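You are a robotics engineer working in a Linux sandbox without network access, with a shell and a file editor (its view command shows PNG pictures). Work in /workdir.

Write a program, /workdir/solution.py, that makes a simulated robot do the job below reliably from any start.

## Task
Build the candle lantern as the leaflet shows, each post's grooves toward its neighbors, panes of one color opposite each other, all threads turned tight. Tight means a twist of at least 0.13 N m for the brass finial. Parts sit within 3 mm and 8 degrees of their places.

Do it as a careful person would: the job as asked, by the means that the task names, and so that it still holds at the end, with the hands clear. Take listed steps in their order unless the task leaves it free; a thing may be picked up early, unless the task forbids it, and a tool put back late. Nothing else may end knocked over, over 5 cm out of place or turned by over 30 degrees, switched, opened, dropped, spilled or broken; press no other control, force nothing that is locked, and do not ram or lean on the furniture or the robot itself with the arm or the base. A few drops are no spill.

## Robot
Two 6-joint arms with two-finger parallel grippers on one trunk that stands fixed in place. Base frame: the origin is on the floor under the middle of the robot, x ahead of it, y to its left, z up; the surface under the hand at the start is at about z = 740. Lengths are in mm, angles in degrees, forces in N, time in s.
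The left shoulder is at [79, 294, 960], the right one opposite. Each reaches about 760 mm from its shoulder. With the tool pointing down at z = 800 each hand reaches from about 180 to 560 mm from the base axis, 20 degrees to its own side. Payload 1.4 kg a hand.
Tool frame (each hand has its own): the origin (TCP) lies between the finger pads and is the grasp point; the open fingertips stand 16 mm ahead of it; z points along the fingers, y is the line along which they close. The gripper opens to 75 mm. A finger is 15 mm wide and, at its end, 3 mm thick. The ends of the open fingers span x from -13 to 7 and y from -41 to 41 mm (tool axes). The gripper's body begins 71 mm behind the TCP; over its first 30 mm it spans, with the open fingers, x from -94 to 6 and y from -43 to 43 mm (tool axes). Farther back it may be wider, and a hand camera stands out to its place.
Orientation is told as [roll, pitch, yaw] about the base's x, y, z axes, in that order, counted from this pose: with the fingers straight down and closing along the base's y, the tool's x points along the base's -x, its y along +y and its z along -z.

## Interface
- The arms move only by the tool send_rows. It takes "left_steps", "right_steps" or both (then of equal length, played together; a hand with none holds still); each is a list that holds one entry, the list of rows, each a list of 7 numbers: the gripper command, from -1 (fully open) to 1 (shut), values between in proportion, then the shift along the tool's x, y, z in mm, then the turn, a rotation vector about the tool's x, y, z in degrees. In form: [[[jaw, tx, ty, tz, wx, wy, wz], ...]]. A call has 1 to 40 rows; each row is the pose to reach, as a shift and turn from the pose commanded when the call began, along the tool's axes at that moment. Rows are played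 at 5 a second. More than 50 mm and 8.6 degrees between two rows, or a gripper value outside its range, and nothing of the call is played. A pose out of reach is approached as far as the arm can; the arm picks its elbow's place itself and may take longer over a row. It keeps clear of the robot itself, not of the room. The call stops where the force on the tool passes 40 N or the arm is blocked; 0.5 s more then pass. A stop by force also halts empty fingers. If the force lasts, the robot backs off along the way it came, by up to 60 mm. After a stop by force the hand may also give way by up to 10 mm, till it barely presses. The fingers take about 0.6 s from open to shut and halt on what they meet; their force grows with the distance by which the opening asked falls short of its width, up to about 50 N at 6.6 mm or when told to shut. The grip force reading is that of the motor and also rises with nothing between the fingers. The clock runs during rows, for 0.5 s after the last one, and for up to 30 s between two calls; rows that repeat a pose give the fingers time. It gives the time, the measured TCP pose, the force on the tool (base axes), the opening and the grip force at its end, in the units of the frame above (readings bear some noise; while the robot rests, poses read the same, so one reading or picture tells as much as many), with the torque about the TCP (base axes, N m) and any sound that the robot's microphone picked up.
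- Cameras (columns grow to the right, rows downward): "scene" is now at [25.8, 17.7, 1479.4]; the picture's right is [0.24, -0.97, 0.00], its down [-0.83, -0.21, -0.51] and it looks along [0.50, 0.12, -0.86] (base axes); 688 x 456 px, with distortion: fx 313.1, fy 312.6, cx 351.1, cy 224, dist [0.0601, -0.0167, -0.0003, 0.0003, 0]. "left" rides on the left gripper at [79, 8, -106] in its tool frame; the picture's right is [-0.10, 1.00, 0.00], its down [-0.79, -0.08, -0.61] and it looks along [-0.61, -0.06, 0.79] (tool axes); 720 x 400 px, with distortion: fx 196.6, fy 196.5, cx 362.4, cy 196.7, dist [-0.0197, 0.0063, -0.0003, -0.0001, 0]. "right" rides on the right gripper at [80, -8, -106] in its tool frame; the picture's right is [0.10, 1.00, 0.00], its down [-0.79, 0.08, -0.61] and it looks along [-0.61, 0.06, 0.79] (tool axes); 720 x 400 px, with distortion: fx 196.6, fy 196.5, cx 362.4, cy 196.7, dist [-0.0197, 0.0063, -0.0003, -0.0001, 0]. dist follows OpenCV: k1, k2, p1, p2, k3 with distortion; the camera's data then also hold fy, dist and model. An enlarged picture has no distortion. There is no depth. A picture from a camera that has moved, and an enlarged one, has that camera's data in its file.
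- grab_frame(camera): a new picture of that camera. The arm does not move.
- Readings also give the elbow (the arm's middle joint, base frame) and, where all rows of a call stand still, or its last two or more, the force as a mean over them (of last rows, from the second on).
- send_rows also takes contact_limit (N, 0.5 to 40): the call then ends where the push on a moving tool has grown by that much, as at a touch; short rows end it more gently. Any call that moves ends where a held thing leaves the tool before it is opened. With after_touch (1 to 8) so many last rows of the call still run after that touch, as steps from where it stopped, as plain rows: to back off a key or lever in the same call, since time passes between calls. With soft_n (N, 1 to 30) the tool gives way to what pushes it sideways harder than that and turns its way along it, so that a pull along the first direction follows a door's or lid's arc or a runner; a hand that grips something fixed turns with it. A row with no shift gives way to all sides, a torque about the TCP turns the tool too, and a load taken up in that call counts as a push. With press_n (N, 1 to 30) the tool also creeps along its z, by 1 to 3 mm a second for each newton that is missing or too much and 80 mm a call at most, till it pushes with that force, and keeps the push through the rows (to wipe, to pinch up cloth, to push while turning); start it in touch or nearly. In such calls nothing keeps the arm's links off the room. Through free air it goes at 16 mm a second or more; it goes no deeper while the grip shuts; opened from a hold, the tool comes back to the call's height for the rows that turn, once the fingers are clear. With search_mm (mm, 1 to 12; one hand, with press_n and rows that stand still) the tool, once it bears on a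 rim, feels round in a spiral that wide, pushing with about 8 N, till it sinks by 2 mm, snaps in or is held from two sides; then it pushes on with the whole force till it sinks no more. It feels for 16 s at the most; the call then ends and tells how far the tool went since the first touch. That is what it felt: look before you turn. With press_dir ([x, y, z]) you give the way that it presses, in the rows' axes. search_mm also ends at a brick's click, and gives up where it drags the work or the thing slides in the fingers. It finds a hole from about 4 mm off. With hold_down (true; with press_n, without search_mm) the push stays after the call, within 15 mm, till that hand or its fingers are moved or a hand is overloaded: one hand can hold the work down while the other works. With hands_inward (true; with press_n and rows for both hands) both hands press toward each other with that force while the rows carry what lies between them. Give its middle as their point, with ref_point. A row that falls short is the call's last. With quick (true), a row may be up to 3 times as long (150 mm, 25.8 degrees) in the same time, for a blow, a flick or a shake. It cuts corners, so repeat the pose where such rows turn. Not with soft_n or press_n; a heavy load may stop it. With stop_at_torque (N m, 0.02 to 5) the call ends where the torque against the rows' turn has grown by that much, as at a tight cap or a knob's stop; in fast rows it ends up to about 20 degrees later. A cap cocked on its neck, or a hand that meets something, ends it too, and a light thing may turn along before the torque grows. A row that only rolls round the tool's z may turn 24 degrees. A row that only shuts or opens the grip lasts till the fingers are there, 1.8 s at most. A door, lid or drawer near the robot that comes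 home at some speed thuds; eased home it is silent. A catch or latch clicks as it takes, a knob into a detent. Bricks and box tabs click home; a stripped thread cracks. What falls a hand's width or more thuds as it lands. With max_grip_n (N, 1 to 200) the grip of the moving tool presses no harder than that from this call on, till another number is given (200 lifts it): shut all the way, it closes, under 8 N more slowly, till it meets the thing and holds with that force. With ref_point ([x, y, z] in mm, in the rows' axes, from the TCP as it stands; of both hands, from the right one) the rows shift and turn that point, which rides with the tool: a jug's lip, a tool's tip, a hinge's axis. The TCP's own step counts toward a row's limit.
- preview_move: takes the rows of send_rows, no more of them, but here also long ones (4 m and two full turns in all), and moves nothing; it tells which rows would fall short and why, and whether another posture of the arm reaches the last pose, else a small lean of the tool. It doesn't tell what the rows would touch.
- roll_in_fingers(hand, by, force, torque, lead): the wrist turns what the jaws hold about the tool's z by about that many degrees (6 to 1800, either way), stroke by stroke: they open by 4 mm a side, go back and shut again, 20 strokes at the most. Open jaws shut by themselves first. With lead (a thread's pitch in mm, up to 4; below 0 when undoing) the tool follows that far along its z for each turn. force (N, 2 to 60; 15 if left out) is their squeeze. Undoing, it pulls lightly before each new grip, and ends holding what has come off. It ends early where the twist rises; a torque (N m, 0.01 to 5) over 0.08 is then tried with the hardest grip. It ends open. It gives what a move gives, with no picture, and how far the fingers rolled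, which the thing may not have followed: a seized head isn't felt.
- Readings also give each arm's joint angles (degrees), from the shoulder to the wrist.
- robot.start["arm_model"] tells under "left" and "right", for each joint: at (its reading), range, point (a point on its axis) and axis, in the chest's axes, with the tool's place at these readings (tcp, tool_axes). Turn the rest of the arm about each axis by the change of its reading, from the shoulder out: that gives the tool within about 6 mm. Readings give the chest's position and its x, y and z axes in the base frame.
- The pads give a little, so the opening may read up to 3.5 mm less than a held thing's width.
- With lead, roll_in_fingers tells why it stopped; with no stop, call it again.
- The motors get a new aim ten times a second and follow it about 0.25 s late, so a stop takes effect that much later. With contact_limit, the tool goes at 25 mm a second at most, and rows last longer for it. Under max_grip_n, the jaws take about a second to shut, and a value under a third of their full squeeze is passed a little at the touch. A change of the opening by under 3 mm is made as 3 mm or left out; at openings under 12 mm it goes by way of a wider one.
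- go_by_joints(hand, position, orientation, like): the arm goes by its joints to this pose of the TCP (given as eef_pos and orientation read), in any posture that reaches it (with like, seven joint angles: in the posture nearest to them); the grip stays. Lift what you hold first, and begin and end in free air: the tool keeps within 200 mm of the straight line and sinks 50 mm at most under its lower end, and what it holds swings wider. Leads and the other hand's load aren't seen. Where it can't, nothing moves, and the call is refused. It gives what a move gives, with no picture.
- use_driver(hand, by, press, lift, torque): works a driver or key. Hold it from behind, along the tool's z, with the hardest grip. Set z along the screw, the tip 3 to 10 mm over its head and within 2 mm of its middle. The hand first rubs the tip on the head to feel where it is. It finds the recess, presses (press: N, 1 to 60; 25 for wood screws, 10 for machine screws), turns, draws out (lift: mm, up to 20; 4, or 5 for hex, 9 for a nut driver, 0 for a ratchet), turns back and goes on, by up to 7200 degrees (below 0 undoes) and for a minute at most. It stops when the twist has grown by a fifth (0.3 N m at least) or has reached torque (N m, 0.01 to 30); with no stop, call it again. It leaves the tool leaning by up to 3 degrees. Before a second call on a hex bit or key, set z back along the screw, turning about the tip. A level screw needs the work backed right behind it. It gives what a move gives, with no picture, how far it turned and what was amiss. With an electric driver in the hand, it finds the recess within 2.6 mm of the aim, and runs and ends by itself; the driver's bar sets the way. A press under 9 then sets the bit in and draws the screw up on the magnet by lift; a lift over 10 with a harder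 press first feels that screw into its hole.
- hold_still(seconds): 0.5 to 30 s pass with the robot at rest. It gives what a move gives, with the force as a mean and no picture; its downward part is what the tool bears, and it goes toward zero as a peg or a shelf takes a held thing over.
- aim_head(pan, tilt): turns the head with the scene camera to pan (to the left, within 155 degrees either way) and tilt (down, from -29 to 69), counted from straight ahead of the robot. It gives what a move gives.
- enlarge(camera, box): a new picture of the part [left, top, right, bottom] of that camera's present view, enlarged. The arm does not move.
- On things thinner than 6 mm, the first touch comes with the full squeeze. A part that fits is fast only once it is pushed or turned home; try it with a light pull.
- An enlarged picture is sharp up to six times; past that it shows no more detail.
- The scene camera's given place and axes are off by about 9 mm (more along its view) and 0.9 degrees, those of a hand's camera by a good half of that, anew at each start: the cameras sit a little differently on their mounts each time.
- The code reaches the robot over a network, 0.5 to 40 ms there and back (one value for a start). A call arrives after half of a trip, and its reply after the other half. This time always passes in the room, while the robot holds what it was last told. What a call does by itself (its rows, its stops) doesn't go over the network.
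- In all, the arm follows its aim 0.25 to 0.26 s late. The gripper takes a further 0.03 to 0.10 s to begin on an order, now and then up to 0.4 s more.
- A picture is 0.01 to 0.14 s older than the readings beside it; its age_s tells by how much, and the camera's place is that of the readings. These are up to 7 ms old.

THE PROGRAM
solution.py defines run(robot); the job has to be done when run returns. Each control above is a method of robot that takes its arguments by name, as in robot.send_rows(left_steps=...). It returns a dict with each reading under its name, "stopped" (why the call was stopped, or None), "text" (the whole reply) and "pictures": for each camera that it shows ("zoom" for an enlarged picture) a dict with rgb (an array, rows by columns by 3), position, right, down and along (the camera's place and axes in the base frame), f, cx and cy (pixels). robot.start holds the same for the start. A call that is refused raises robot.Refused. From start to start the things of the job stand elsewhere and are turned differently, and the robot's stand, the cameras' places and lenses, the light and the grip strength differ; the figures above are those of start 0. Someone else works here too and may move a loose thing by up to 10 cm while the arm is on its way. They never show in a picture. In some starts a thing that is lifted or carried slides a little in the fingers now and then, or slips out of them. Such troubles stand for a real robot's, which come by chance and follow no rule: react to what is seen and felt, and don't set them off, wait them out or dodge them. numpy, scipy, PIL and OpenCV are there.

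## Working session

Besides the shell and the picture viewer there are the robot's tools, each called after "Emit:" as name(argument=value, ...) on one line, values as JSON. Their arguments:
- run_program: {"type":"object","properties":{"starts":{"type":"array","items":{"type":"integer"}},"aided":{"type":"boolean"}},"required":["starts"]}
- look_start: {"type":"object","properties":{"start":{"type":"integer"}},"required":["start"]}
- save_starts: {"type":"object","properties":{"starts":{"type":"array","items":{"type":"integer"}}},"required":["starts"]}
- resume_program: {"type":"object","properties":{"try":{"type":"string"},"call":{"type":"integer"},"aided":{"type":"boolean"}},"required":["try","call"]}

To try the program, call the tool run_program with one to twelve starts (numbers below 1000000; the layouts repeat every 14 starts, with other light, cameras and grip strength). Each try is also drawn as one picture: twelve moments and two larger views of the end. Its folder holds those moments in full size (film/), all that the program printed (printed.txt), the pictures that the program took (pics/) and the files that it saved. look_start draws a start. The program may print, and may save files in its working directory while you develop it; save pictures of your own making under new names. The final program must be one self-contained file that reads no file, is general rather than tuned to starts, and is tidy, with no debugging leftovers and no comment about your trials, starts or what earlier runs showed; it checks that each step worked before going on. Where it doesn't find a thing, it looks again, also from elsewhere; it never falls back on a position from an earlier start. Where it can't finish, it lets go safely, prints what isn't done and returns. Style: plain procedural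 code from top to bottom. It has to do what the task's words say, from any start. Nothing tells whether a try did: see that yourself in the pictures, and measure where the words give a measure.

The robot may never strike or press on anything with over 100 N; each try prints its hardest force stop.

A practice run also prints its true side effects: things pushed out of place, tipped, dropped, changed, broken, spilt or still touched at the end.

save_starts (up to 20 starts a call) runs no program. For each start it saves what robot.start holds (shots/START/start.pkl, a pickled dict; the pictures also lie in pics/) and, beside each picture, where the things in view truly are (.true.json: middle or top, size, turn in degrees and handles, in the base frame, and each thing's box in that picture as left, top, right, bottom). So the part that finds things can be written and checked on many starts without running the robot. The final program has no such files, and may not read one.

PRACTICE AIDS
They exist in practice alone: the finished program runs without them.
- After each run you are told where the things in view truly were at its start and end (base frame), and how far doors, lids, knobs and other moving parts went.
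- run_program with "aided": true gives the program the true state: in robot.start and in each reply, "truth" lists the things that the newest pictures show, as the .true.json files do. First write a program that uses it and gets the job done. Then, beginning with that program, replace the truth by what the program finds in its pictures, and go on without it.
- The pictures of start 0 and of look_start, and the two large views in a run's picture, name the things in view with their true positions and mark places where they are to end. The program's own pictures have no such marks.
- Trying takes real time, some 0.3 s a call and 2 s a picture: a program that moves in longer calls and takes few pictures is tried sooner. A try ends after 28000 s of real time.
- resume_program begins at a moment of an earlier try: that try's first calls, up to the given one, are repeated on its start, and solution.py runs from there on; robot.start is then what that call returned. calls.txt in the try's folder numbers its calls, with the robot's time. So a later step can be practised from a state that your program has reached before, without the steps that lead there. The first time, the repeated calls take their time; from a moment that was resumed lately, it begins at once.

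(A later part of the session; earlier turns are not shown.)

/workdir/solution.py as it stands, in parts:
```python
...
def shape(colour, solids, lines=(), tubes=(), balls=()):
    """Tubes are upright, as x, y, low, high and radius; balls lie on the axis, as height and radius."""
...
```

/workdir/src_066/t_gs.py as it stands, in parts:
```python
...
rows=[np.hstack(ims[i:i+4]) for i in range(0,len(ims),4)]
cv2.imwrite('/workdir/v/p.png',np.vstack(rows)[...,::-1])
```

Emit:
run_program(starts=[157,158,159,160,161,162,163,164,165,166])

```text
start 157: the program ran to its end; ended at 2165 s after 1640 calls; force stops 0; side effects: none; picture: runs/066_start157/film.png
truly, at the start (base frame, mm): lantern base middle [509.0, 213.0, 820.0], turned -77.0 degrees; grooved post middle [548.0, 8.0, 814.0], turned -88.0 degrees; grooved post middle [550.0, -42.0, 814.0], turned -88.0 degrees; grooved post middle [552.0, -92.0, 814.0], turned -88.0 degrees; grooved post middle [554.0, -142.0, 814.0], turned -88.0 degrees; candle cup middle [292.0, 303.0, 749.0], turned -80.0 degrees; pillar candle middle [335.0, 212.0, 774.0], turned 8.0 degrees; pink pane middle [466.0, 407.0, 808.0], turned -79.0 degrees; teal pane middle [554.0, 424.0, 808.0], turned -79.0 degrees; pink pane middle [515.0, 416.0, 808.0], turned -79.0 degrees; teal pane middle [603.0, 434.0, 808.0], turned -79.0 degrees; top frame middle [415.0, -45.0, 745.0], turned -90.0 degrees; brass finial middle [297.0, -108.0, 752.0], turned 146.0 degrees; brass finial middle [622.0, -32.0, 752.0], turned 122.0 degrees; brass finial middle [280.0, 67.0, 752.0], turned -166.0 degrees; brass finial middle [459.0, -191.0, 752.0], turned -170.0 degrees
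truly, at the end (base frame, mm): lantern base middle [344.0, 16.0, 820.0], turned -93.0 degrees; grooved post middle [297.0, 68.0, 818.0], turned -93.0 degrees; grooved post middle [396.0, 64.0, 818.0], turned 178.0 degrees; grooved post middle [292.0, -32.0, 818.0], turned -3.0 degrees; candle cup middle [344.0, 16.0, 765.0], turned 23.0 degrees; pillar candle middle [344.0, 16.0, 794.0], turned -9.0 degrees; pink pane middle [346.0, 65.0, 820.0], turned 177.0 degrees; teal pane middle [295.0, 17.0, 820.0], turned 87.0 degrees; pink pane middle [341.0, -34.0, 820.0], turned 177.0 degrees; teal pane middle [395.0, 13.0, 820.0], turned 88.0 degrees; top frame middle [344.0, 15.0, 885.0], turned 87.0 degrees; brass finial middle [296.0, 68.0, 902.0], turned 99.0 degrees; brass finial middle [292.0, -32.0, 902.0], turned 80.0 degrees; brass finial middle [396.0, 64.0, 902.0], turned -120.0 degrees; brass finial middle [392.0, -36.0, 902.0], turned 165.0 degrees
Trying again: a pose is out of reach
Trying again: a pose is out of reach
Trying again: no free way for the left arm
Trying again: no free way for the left arm
Trying again: no free way for the left arm
Trying again: no free way for the left arm
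Trying again: no free way for the left arm
Trying again: no free way for the left arm
Trying again: there is no way to reach the pane 2
The finial 0 is tight at 0.26 N m.
The finial 1 is tight at 0.26 N m.
The finial 2 is tight at 0.27 N m.
The finial 3 is tight at 0.26 N m.

start 158: the program ran to its end; ended at 1978 s after 1494 calls; force stops 0; side effects: none; picture: runs/066_start158/film.png
truly, at the start (base frame, mm): lantern base middle [572.0, 217.0, 820.0], turned -98.0 degrees; grooved post middle [498.0, 55.0, 814.0], turned -99.0 degrees; grooved post middle [490.0, 6.0, 814.0], turned -99.0 degrees; grooved post middle [482.0, -44.0, 814.0], turned -99.0 degrees; grooved post middle [475.0, -93.0, 814.0], turned -99.0 degrees; candle cup middle [394.0, 228.0, 749.0], turned 153.0 degrees; pillar candle middle [395.0, 353.0, 774.0], turned -137.0 degrees; pink pane middle [468.0, 434.0, 808.0], turned -91.0 degrees; teal pane middle [558.0, 432.0, 808.0], turned -91.0 degrees; pink pane middle [518.0, 433.0, 808.0], turned -91.0 degrees; teal pane middle [608.0, 431.0, 808.0], turned -91.0 degrees; top frame middle [337.0, -47.0, 745.0], turned -100.0 degrees; brass finial middle [486.0, -163.0, 752.0], turned 43.0 degrees; brass finial middle [386.0, -275.0, 752.0], turned -130.0 degrees; brass finial middle [592.0, 104.0, 752.0], turned 13.0 degrees; brass finial middle [446.0, 127.0, 752.0], turned 101.0 degrees
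truly, at the end (base frame, mm): lantern base middle [313.0, -9.0, 820.0], turned -90.0 degrees; grooved post middle [362.0, 41.0, 818.0], turned -180.0 degrees; grooved post middle [362.0, -59.0, 818.0], turned 89.0 degrees; grooved post middle [263.0, -59.0, 818.0], turned 0.0 degrees; grooved post middle [263.0, 41.0, 818.0], turned -92.0 degrees; candle cup middle [312.0, -9.0, 765.0], turned 92.0 degrees; pillar candle middle [313.0, -8.0, 794.0], turned -123.0 degrees; pink pane middle [262.0, -9.0, 820.0], turned 90.0 degrees; teal pane middle [313.0, 41.0, 820.0], turned 180.0 degrees; pink pane middle [362.0, -9.0, 820.0], turned 90.0 degrees; top frame middle [313.0, -8.0, 885.0], turned 0.0 degrees; brass finial middle [263.0, 41.0, 902.0], turned 27.0 degrees; brass finial middle [363.0, -59.0, 902.0], turned -65.0 degrees; brass finial middle [363.0, 41.0, 902.0], turned 14.0 degrees; brass finial middle [263.0, -59.0, 902.0], turned 78.0 degrees
The finial 0 is tight at 0.25 N m.
The finial 1 is tight at 0.27 N m.
The finial 2 is tight at 0.27 N m.
The finial 3 is tight at 0.30 N m.

start 159: the program ran to its end; ended at 1934 s after 1528 calls; force stops 0; side effects: none; picture: runs/066_start159/film.png
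truly, at the start (base frame, mm): lantern base middle [539.0, 126.0, 820.0], turned -104.0 degrees; grooved post middle [578.0, -19.0, 814.0], turned -120.0 degrees; grooved post middle [553.0, -62.0, 814.0], turned -120.0 degrees; grooved post middle [527.0, -105.0, 814.0], turned -120.0 degrees; grooved post middle [502.0, -149.0, 814.0], turned -120.0 degrees; candle cup middle [452.0, 261.0, 749.0], turned 74.0 degrees; pillar candle middle [291.0, 350.0, 774.0], turned 137.0 degrees; pink pane middle [409.0, 468.0, 808.0], turned -115.0 degrees; teal pane middle [490.0, 431.0, 808.0], turned -115.0 degrees; pink pane middle [454.0, 447.0, 808.0], turned -115.0 degrees; teal pane middle [536.0, 410.0, 808.0], turned -115.0 degrees; top frame middle [364.0, -27.0, 745.0], turned 3.0 degrees; brass finial middle [400.0, 184.0, 752.0], turned 15.0 degrees; brass finial middle [309.0, 89.0, 752.0], turned 23.0 degrees; brass finial middle [349.0, -143.0, 752.0], turned 25.0 degrees; brass finial middle [475.0, -306.0, 752.0], turned 155.0 degrees
truly, at the end (base frame, mm): lantern base middle [319.0, -36.0, 820.0], turned -93.0 degrees; grooved post middle [365.0, -88.0, 818.0], turned 87.0 degrees; grooved post middle [371.0, 12.0, 818.0], turned 176.0 degrees; grooved post middle [271.0, 17.0, 818.0], turned -94.0 degrees; grooved post middle [265.0, -82.0, 818.0], turned -3.0 degrees; candle cup middle [319.0, -36.0, 765.0], turned 9.0 degrees; pillar candle middle [318.0, -36.0, 794.0], turned 27.0 degrees; pink pane middle [268.0, -33.0, 820.0], turned 87.0 degrees; teal pane middle [315.0, -85.0, 820.0], turned 177.0 degrees; pink pane middle [368.0, -39.0, 820.0], turned 87.0 degrees; teal pane middle [321.0, 15.0, 820.0], turned 177.0 degrees; top frame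 middle [320.0, -35.0, 885.0], turned -4.0 degrees; brass finial middle [266.0, -83.0, 902.0], turned -56.0 degrees; brass finial middle [372.0, 11.0, 902.0], turned -38.0 degrees; brass finial middle [366.0, -89.0, 902.0], turned -82.0 degrees; brass finial middle [272.0, 17.0, 902.0], turned 138.0 degrees
The finial 0 is tight at 0.25 N m.
The finial 1 is tight at 0.26 N m.
The finial 2 is tight at 0.26 N m.
The finial 3 is tight at 0.25 N m.

start 160: the program ran to its end; ended at 1930 s after 1433 calls; force stops 0; side effects: none; picture: runs/066_start160/film.png
truly, at the start (base frame, mm): lantern base middle [385.0, 245.0, 820.0], turned -3.0 degrees; grooved post middle [545.0, -7.0, 814.0], turned -93.0 degrees; grooved post middle [542.0, -57.0, 814.0], turned -93.0 degrees; grooved post middle [540.0, -107.0, 814.0], turned -93.0 degrees; grooved post middle [537.0, -157.0, 814.0], turned -93.0 degrees; candle cup middle [540.0, 168.0, 749.0], turned 8.0 degrees; pillar candle middle [520.0, 303.0, 774.0], turned 137.0 degrees; pink pane middle [356.0, 421.0, 808.0], turned -58.0 degrees; teal pane middle [432.0, 469.0, 808.0], turned -58.0 degrees; pink pane middle [398.0, 448.0, 808.0], turned -58.0 degrees; teal pane middle [474.0, 496.0, 808.0], turned -58.0 degrees; top frame middle [380.0, 42.0, 745.0], turned -119.0 degrees; brass finial middle [471.0, -175.0, 752.0], turned -176.0 degrees; brass finial middle [393.0, -123.0, 752.0], turned -155.0 degrees; brass finial middle [640.0, -149.0, 752.0], turned -151.0 degrees; brass finial middle [537.0, -299.0, 752.0], turned 43.0 degrees
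truly, at the end (base frame, mm): lantern base middle [315.0, -2.0, 820.0], turned -91.0 degrees; grooved post middle [365.0, 47.0, 818.0], turned -179.0 degrees; grooved post middle [364.0, -53.0, 818.0], turned 88.0 degrees; grooved post middle [265.0, 48.0, 818.0], turned -93.0 degrees; grooved post middle [264.0, -52.0, 818.0], turned 0.0 degrees; candle cup middle [315.0, -2.0, 765.0], turned -15.0 degrees; pillar candle middle [315.0, -3.0, 794.0], turned 77.0 degrees; pink pane middle [264.0, -2.0, 820.0], turned -90.0 degrees; teal pane middle [315.0, 47.0, 820.0], turned 0.0 degrees; pink pane middle [365.0, -3.0, 820.0], turned -90.0 degrees; teal pane middle [314.0, -53.0, 820.0], turned 0.0 degrees; top frame middle [315.0, -2.0, 885.0], turned 179.0 degrees; brass finial middle [265.0, 48.0, 902.0], turned -86.0 degrees; brass finial middle [365.0, 47.0, 902.0], turned 135.0 degrees; brass finial middle [264.0, -52.0, 902.0], turned -172.0 degrees; brass finial middle [364.0, -53.0, 902.0], turned 120.0 degrees
Trying again: the cup slipped out of the fingers
The finial 0 is tight at 0.28 N m.
The finial 1 is tight at 0.26 N m.
The finial 2 is tight at 0.24 N m.
The finial 3 is tight at 0.26 N m.

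start 161: the program ran to its end; ended at 2097 s after 1607 calls; force stops 0; side effects: none; picture: runs/066_start161/film.png
truly, at the start (base frame, mm): lantern base middle [537.0, 142.0, 820.0], turned 167.0 degrees; grooved post middle [541.0, -65.0, 814.0], turned -90.0 degrees; grooved post middle [541.0, -115.0, 814.0], turned -90.0 degrees; grooved post middle [541.0, -165.0, 814.0], turned -90.0 degrees; grooved post middle [541.0, -215.0, 814.0], turned -90.0 degrees; candle cup middle [392.0, 95.0, 749.0], turned -142.0 degrees; pillar candle middle [353.0, 245.0, 774.0], turned -18.0 degrees; pink pane middle [376.0, 385.0, 808.0], turned -104.0 degrees; teal pane middle [463.0, 364.0, 808.0], turned -104.0 degrees; pink pane middle [424.0, 373.0, 808.0], turned -104.0 degrees; teal pane middle [512.0, 352.0, 808.0], turned -104.0 degrees; top frame middle [367.0, -109.0, 745.0], turned -29.0 degrees; brass finial middle [591.0, -9.0, 752.0], turned 81.0 degrees; brass finial middle [481.0, -351.0, 752.0], turned 77.0 degrees; brass finial middle [458.0, -239.0, 752.0], turned 77.0 degrees; pane holder middle [444.0, 368.0, 754.0], turned -104.0 degrees
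truly, at the end (base frame, mm): lantern base middle [325.0, -47.0, 820.0], turned -180.0 degrees; grooved post middle [274.0, -97.0, 818.0], turned 1.0 degrees; grooved post middle [374.0, -97.0, 818.0], turned 89.0 degrees; grooved post middle [274.0, 3.0, 818.0], turned -90.0 degrees; candle cup middle [325.0, -48.0, 765.0], turned -103.0 degrees; pillar candle middle [325.0, -47.0, 794.0], turned -38.0 degrees; pink pane middle [274.0, -46.0, 820.0], turned 90.0 degrees; teal pane middle [324.0, -97.0, 820.0], turned -179.0 degrees; pink pane middle [374.0, -47.0, 820.0], turned 90.0 degrees; teal pane middle [324.0, 3.0, 820.0], turned -180.0 degrees; top frame middle [324.0, -47.0, 885.0], turned 90.0 degrees; brass finial middle [275.0, -97.0, 902.0], turned 71.0 degrees; brass finial middle [275.0, 3.0, 902.0], turned 68.0 degrees; brass finial middle [375.0, 3.0, 902.0], turned -89.0 degrees; brass finial middle [375.0, -97.0, 902.0], turned 82.0 degrees
The finial 0 is tight at 0.27 N m.
The finial 1 is tight at 0.25 N m.
The finial 2 is tight at 0.27 N m.
The finial 3 is tight at 0.26 N m.

start 162: the program ran to its end; ended at 2057 s after 1587 calls; force stops 0; side effects: none; picture: runs/066_start162/film.png
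truly, at the start (base frame, mm): lantern base middle [452.0, -3.0, 820.0], turned 28.0 degrees; grooved post middle [484.0, -216.0, 814.0], turned -135.0 degrees; grooved post middle [449.0, -251.0, 814.0], turned -135.0 degrees; grooved post middle [414.0, -286.0, 814.0], turned -135.0 degrees; grooved post middle [378.0, -322.0, 814.0], turned -135.0 degrees; candle cup middle [527.0, 170.0, 749.0], turned -65.0 degrees; pillar candle middle [589.0, 97.0, 774.0], turned -176.0 degrees; pink pane middle [676.0, 180.0, 808.0], turned -137.0 degrees; teal pane middle [737.0, 114.0, 808.0], turned -137.0 degrees; pink pane middle [710.0, 143.0, 808.0], turned -137.0 degrees; teal pane middle [771.0, 77.0, 808.0], turned -137.0 degrees; top frame middle [630.0, -103.0, 745.0], turned -137.0 degrees; brass finial middle [549.0, -262.0, 752.0], turned -54.0 degrees; brass finial middle [309.0, -297.0, 752.0], turned 71.0 degrees; brass finial middle [354.0, -241.0, 752.0], turned -80.0 degrees; brass finial middle [367.0, -88.0, 752.0], turned 34.0 degrees
truly, at the end (base frame, mm): lantern base middle [385.0, -14.0, 820.0], turned -1.0 degrees; grooved post middle [434.0, -65.0, 818.0], turned 88.0 degrees; grooved post middle [336.0, 37.0, 818.0], turned -92.0 degrees; grooved post middle [334.0, -63.0, 818.0], turned -2.0 degrees; grooved post middle [436.0, 34.0, 818.0], turned 177.0 degrees; candle cup middle [385.0, -14.0, 765.0], turned -139.0 degrees; pillar candle middle [385.0, -14.0, 794.0], turned 153.0 degrees; pink pane middle [435.0, -16.0, 820.0], turned 89.0 degrees; teal pane middle [386.0, 35.0, 820.0], turned 179.0 degrees; pink pane middle [335.0, -13.0, 820.0], turned 89.0 degrees; teal pane middle [385.0, -64.0, 820.0], turned 179.0 degrees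; top frame middle [385.0, -14.0, 885.0], turned 179.0 degrees; brass finial middle [334.0, -63.0, 902.0], turned -152.0 degrees; brass finial middle [434.0, -65.0, 902.0], turned -151.0 degrees; brass finial middle [336.0, 37.0, 902.0], turned 29.0 degrees; brass finial middle [436.0, 35.0, 902.0], turned 127.0 degrees
The finial 0 is tight at 0.23 N m.
The finial 1 is tight at 0.29 N m.
The finial 2 is tight at 0.26 N m.
The finial 3 is tight at 0.25 N m.

start 163: the program ran to its end; ended at 2101 s after 1677 calls; force stops 0; side effects: none; picture: runs/066_start163/film.png
truly, at the start (base frame, mm): lantern base middle [524.0, 218.0, 820.0], turned -74.0 degrees; grooved post middle [657.0, 64.0, 814.0], turned -88.0 degrees; grooved post middle [659.0, 14.0, 814.0], turned -88.0 degrees; grooved post middle [660.0, -36.0, 814.0], turned -88.0 degrees; grooved post middle [662.0, -86.0, 814.0], turned -88.0 degrees; candle cup middle [369.0, 228.0, 749.0], turned 46.0 degrees; pillar candle middle [653.0, 266.0, 774.0], turned -115.0 degrees; pink pane middle [444.0, 424.0, 808.0], turned -91.0 degrees; teal pane middle [534.0, 422.0, 808.0], turned -91.0 degrees; pink pane middle [494.0, 423.0, 808.0], turned -91.0 degrees; teal pane middle [584.0, 422.0, 808.0], turned -91.0 degrees; top frame middle [411.0, -42.0, 745.0], turned 37.0 degrees; brass finial middle [439.0, -261.0, 752.0], turned 37.0 degrees; brass finial middle [458.0, -206.0, 752.0], turned 67.0 degrees; brass finial middle [562.0, -198.0, 752.0], turned -97.0 degrees; brass finial middle [386.0, -202.0, 752.0], turned -137.0 degrees
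truly, at the end (base frame, mm): lantern base middle [369.0, 3.0, 820.0], turned -94.0 degrees; grooved post middle [422.0, 50.0, 818.0], turned 176.0 degrees; grooved post middle [415.0, -50.0, 818.0], turned 86.0 degrees; grooved post middle [316.0, -43.0, 818.0], turned -4.0 degrees; grooved post middle [322.0, 57.0, 818.0], turned -94.0 degrees; candle cup middle [370.0, 4.0, 765.0], turned 12.0 degrees; pillar candle middle [371.0, 3.0, 794.0], turned -134.0 degrees; pink pane middle [373.0, 54.0, 820.0], turned 176.0 degrees; teal pane middle [319.0, 7.0, 820.0], turned 86.0 degrees; pink pane middle [365.0, -46.0, 820.0], turned 176.0 degrees; teal pane middle [419.0, -1.0, 820.0], turned 86.0 degrees; top frame middle [369.0, 3.0, 885.0], turned 86.0 degrees; brass finial middle [422.0, 50.0, 902.0], turned -132.0 degrees; brass finial middle [316.0, -43.0, 902.0], turned 36.0 degrees; brass finial middle [416.0, -50.0, 902.0], turned -131.0 degrees; brass finial middle [322.0, 57.0, 902.0], turned -7.0 degrees
The finial 0 is tight at 0.24 N m.
The finial 1 is tight at 0.24 N m.
The finial 2 is tight at 0.25 N m.
The finial 3 is tight at 0.24 N m.

start 164: the program ran to its end; ended at 2020 s after 1539 calls; force stops 0; side effects: none; picture: runs/066_start164/film.png
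truly, at the start (base frame, mm): lantern base middle [523.0, 227.0, 820.0], turned -132.0 degrees; grooved post middle [642.0, 71.0, 814.0], turned -86.0 degrees; grooved post middle [646.0, 21.0, 814.0], turned -86.0 degrees; grooved post middle [650.0, -28.0, 814.0], turned -86.0 degrees; grooved post middle [654.0, -78.0, 814.0], turned -86.0 degrees; candle cup middle [636.0, 424.0, 749.0], turned 68.0 degrees; pillar candle middle [301.0, 248.0, 774.0], turned 84.0 degrees; pink pane middle [381.0, 461.0, 808.0], turned -70.0 degrees; teal pane middle [466.0, 492.0, 808.0], turned -70.0 degrees; pink pane middle [428.0, 478.0, 808.0], turned -70.0 degrees; teal pane middle [512.0, 509.0, 808.0], turned -70.0 degrees; top frame middle [387.0, -61.0, 745.0], turned 168.0 degrees; brass finial middle [553.0, 74.0, 752.0], turned -77.0 degrees; brass finial middle [567.0, -185.0, 752.0], turned 51.0 degrees; brass finial middle [618.0, -169.0, 752.0], turned 171.0 degrees; brass finial middle [493.0, -280.0, 752.0], turned -21.0 degrees
truly, at the end (base frame, mm): lantern base middle [316.0, 1.0, 820.0], turned 180.0 degrees; grooved post middle [366.0, -49.0, 818.0], turned 90.0 degrees; grooved post middle [266.0, 52.0, 818.0], turned -90.0 degrees; grooved post middle [266.0, -48.0, 818.0], turned 0.0 degrees; pillar candle middle [317.0, 2.0, 794.0], turned -6.0 degrees; pink pane middle [266.0, 1.0, 820.0], turned 90.0 degrees; teal pane middle [316.0, 52.0, 820.0], turned 180.0 degrees; pink pane middle [366.0, 1.0, 820.0], turned 90.0 degrees; teal pane middle [316.0, -48.0, 820.0], turned 180.0 degrees; top frame middle [316.0, 2.0, 885.0], turned 179.0 degrees; brass finial middle [366.0, 51.0, 902.0], turned -44.0 degrees; brass finial middle [266.0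, -48.0, 902.0], turned 84.0 degrees; brass finial middle [366.0, -49.0, 902.0], turned 174.0 degrees; brass finial middle [266.0, 52.0, 902.0], turned 41.0 degrees
Trying again: something is in the way of the fingers at the cup
The finial 0 is tight at 0.24 N m.
The finial 1 is tight at 0.25 N m.
The finial 2 is tight at 0.24 N m.
The finial 3 is tight at 0.25 N m.

start 165: the program ran to its end; ended at 2009 s after 1528 calls; force stops 0; side effects: none; picture: runs/066_start165/film.png
truly, at the start (base frame, mm): lantern base middle [507.0, 20.0, 820.0], turned -2.0 degrees; grooved post middle [573.0, -107.0, 814.0], turned -103.0 degrees; grooved post middle [561.0, -155.0, 814.0], turned -103.0 degrees; grooved post middle [550.0, -204.0, 814.0], turned -103.0 degrees; grooved post middle [539.0, -253.0, 814.0], turned -103.0 degrees; candle cup middle [376.0, 111.0, 749.0], turned -21.0 degrees; pillar candle middle [591.0, 154.0, 774.0], turned 103.0 degrees; pink pane middle [354.0, 264.0, 808.0], turned -86.0 degrees; teal pane middle [444.0, 270.0, 808.0], turned -86.0 degrees; pink pane middle [404.0, 267.0, 808.0], turned -86.0 degrees; teal pane middle [494.0, 273.0, 808.0], turned -86.0 degrees; top frame middle [414.0, -166.0, 745.0], turned -6.0 degrees; brass finial middle [360.0, -14.0, 752.0], turned -110.0 degrees; brass finial middle [524.0, -318.0, 752.0], turned 106.0 degrees; brass finial middle [294.0, -269.0, 752.0], turned -84.0 degrees; brass finial middle [457.0, -299.0, 752.0], turned -2.0 degrees
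truly, at the end (base frame, mm): lantern base middle [321.0, 10.0, 820.0], turned -5.0 degrees; grooved post middle [367.0, -43.0, 818.0], turned 85.0 degrees; grooved post middle [275.0, 64.0, 818.0], turned -93.0 degrees; grooved post middle [268.0, -36.0, 818.0], turned -4.0 degrees; grooved post middle [375.0, 56.0, 818.0], turned 173.0 degrees; candle cup middle [321.0, 10.0, 765.0], turned 110.0 degrees; pillar candle middle [322.0, 10.0, 794.0], turned 54.0 degrees; pink pane middle [325.0, 60.0, 820.0], turned -5.0 degrees; teal pane middle [272.0, 14.0, 820.0], turned -94.0 degrees; pink pane middle [318.0, -39.0, 820.0], turned -4.0 degrees; teal pane middle [371.0, 6.0, 820.0], turned -94.0 degrees; top frame middle [322.0, 10.0, 885.0], turned -5.0 degrees; brass finial middle [267.0, -35.0, 902.0], turned -141.0 degrees; brass finial middle [275.0, 64.0, 902.0], turned -173.0 degrees; brass finial middle [375.0, 56.0, 902.0], turned -79.0 degrees; brass finial middle [367.0, -44.0, 902.0], turned 150.0 degrees
Trying again: the finial 3 slipped out of the fingers
The finial 0 is tight at 0.26 N m.
The finial 1 is tight at 0.27 N m.
The finial 2 is tight at 0.28 N m.
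The finial 3 is tight at 0.25 N m.

start 166: the program ran to its end; ended at 1943 s after 1506 calls; force stops 0; side effects: none; picture: runs/066_start166/film.png
truly, at the start (base frame, mm): lantern base middle [538.0, 110.0, 820.0], turned -97.0 degrees; grooved post middle [536.0, -26.0, 814.0], turned -105.0 degrees; grooved post middle [523.0, -74.0, 814.0], turned -105.0 degrees; grooved post middle [510.0, -123.0, 814.0], turned -105.0 degrees; grooved post middle [497.0, -171.0, 814.0], turned -105.0 degrees; candle cup middle [628.0, 265.0, 749.0], turned -110.0 degrees; pillar candle middle [508.0, 232.0, 774.0], turned -51.0 degrees; pink pane middle [352.0, 385.0, 808.0], turned -89.0 degrees; teal pane middle [442.0, 387.0, 808.0], turned -89.0 degrees; pink pane middle [402.0, 386.0, 808.0], turned -89.0 degrees; teal pane middle [492.0, 388.0, 808.0], turned -89.0 degrees; top frame middle [368.0, 140.0, 745.0], turned 0.0 degrees; brass finial middle [459.0, -293.0, 752.0], turned -135.0 degrees; brass finial middle [399.0, 1.0, 752.0], turned 124.0 degrees; brass finial middle [390.0, -208.0, 752.0], turned 57.0 degrees; brass finial middle [726.0, -100.0, 752.0], turned -170.0 degrees
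truly, at the end (base frame, mm): lantern base middle [360.0, -40.0, 820.0], turned -92.0 degrees; grooved post middle [411.0, 8.0, 818.0], turned 178.0 degrees; grooved post middle [308.0, -89.0, 818.0], turned -2.0 degrees; grooved post middle [311.0, 11.0, 818.0], turned -93.0 degrees; grooved post middle [408.0, -92.0, 818.0], turned 89.0 degrees; candle cup middle [361.0, -40.0, 765.0], turned -171.0 degrees; pillar candle middle [360.0, -41.0, 794.0], turned -68.0 degrees; pink pane middle [310.0, -38.0, 820.0], turned 88.0 degrees; teal pane middle [362.0, 9.0, 820.0], turned 178.0 degrees; pink pane middle [410.0, -42.0, 820.0], turned 88.0 degrees; teal pane middle [358.0, -91.0, 820.0], turned 178.0 degrees; top frame middle [359.0, -40.0, 885.0], turned -2.0 degrees; brass finial middle [308.0, -89.0, 902.0], turned 164.0 degrees; brass finial middle [408.0, -92.0, 902.0], turned 56.0 degrees; brass finial middle [311.0, 11.0, 902.0], turned 138.0 degrees; brass finial middle [411.0, 8.0, 902.0], turned -136.0 degrees
The finial 0 is tight at 0.26 N m.
The finial 1 is tight at 0.26 N m.
The finial 2 is tight at 0.26 N m.
The finial 3 is tight at 0.26 N m.
```

```bash
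cd /workdir; cp solution.py solution_066.py; ls runs/066_start157/film | tail -5; python3 - <<'E'
import cv2,glob,numpy as np
ims=[]
for s in range(157,167):
    im=cv2.imread(f'/workdir/runs/066_start{s}/film.png'); h,w=im.shape[:2]
    c=im[600:1000,0:640]; 
    c=cv2.resize(c[130:400,200:520],None,fx=1.25,fy=1.25,interpolation=cv2.INTER_CUBIC); cv2.putText(c,str(s),(5,20),0,.7,(0,0,255),2); ims.append(c)
cv2.imwrite('/workdir/v/p.png',np.vstack([np.hstack(ims[:5]),np.hstack(ims[5:])]))
E
```

```text
07_912s.png
08_1124s.png
09_1390s.png
10_1806s.png
11_2165s.png
```

View /workdir/v/p.png

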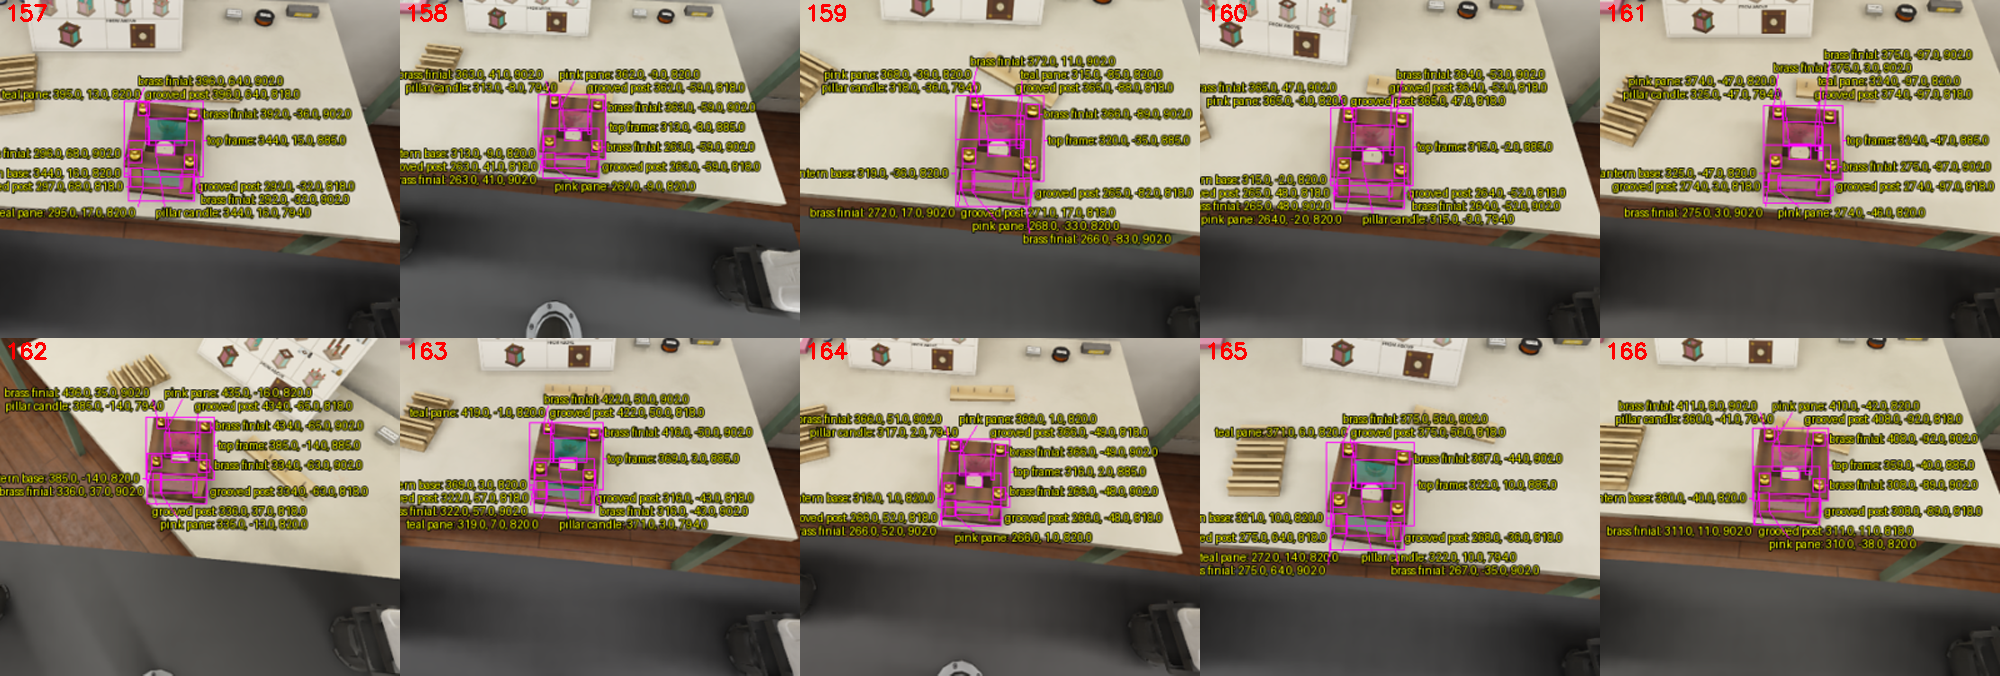

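```bash
cd /workdir; ls; cmp solution.py solution_066.py && echo same; wc solution.py; cat runs/066_start157/printed.txt; wc -l runs/066_start157/calls.txt
```

```text
__pycache__
cases
dev
order.txt
overviews.pkl
pics
runs
shots
solution.py
solution_066.py
src
src_026
src_060
src_066
start0
v
same
  3126  18766 149978 solution.py
Trying again: a pose is out of reach
Trying again: a pose is out of reach
Trying again: no free way for the left arm
Trying again: no free way for the left arm
Trying again: no free way for the left arm
Trying again: no free way for the left arm
Trying again: no free way for the left arm
Trying again: no free way for the left arm
Trying again: there is no way to reach the pane 2
The finial 0 is tight at 0.26 N m.
The finial 1 is tight at 0.26 N m.
The finial 2 is tight at 0.27 N m.
The finial 3 is tight at 0.26 N m.
1640 runs/066_start157/calls.txt
```

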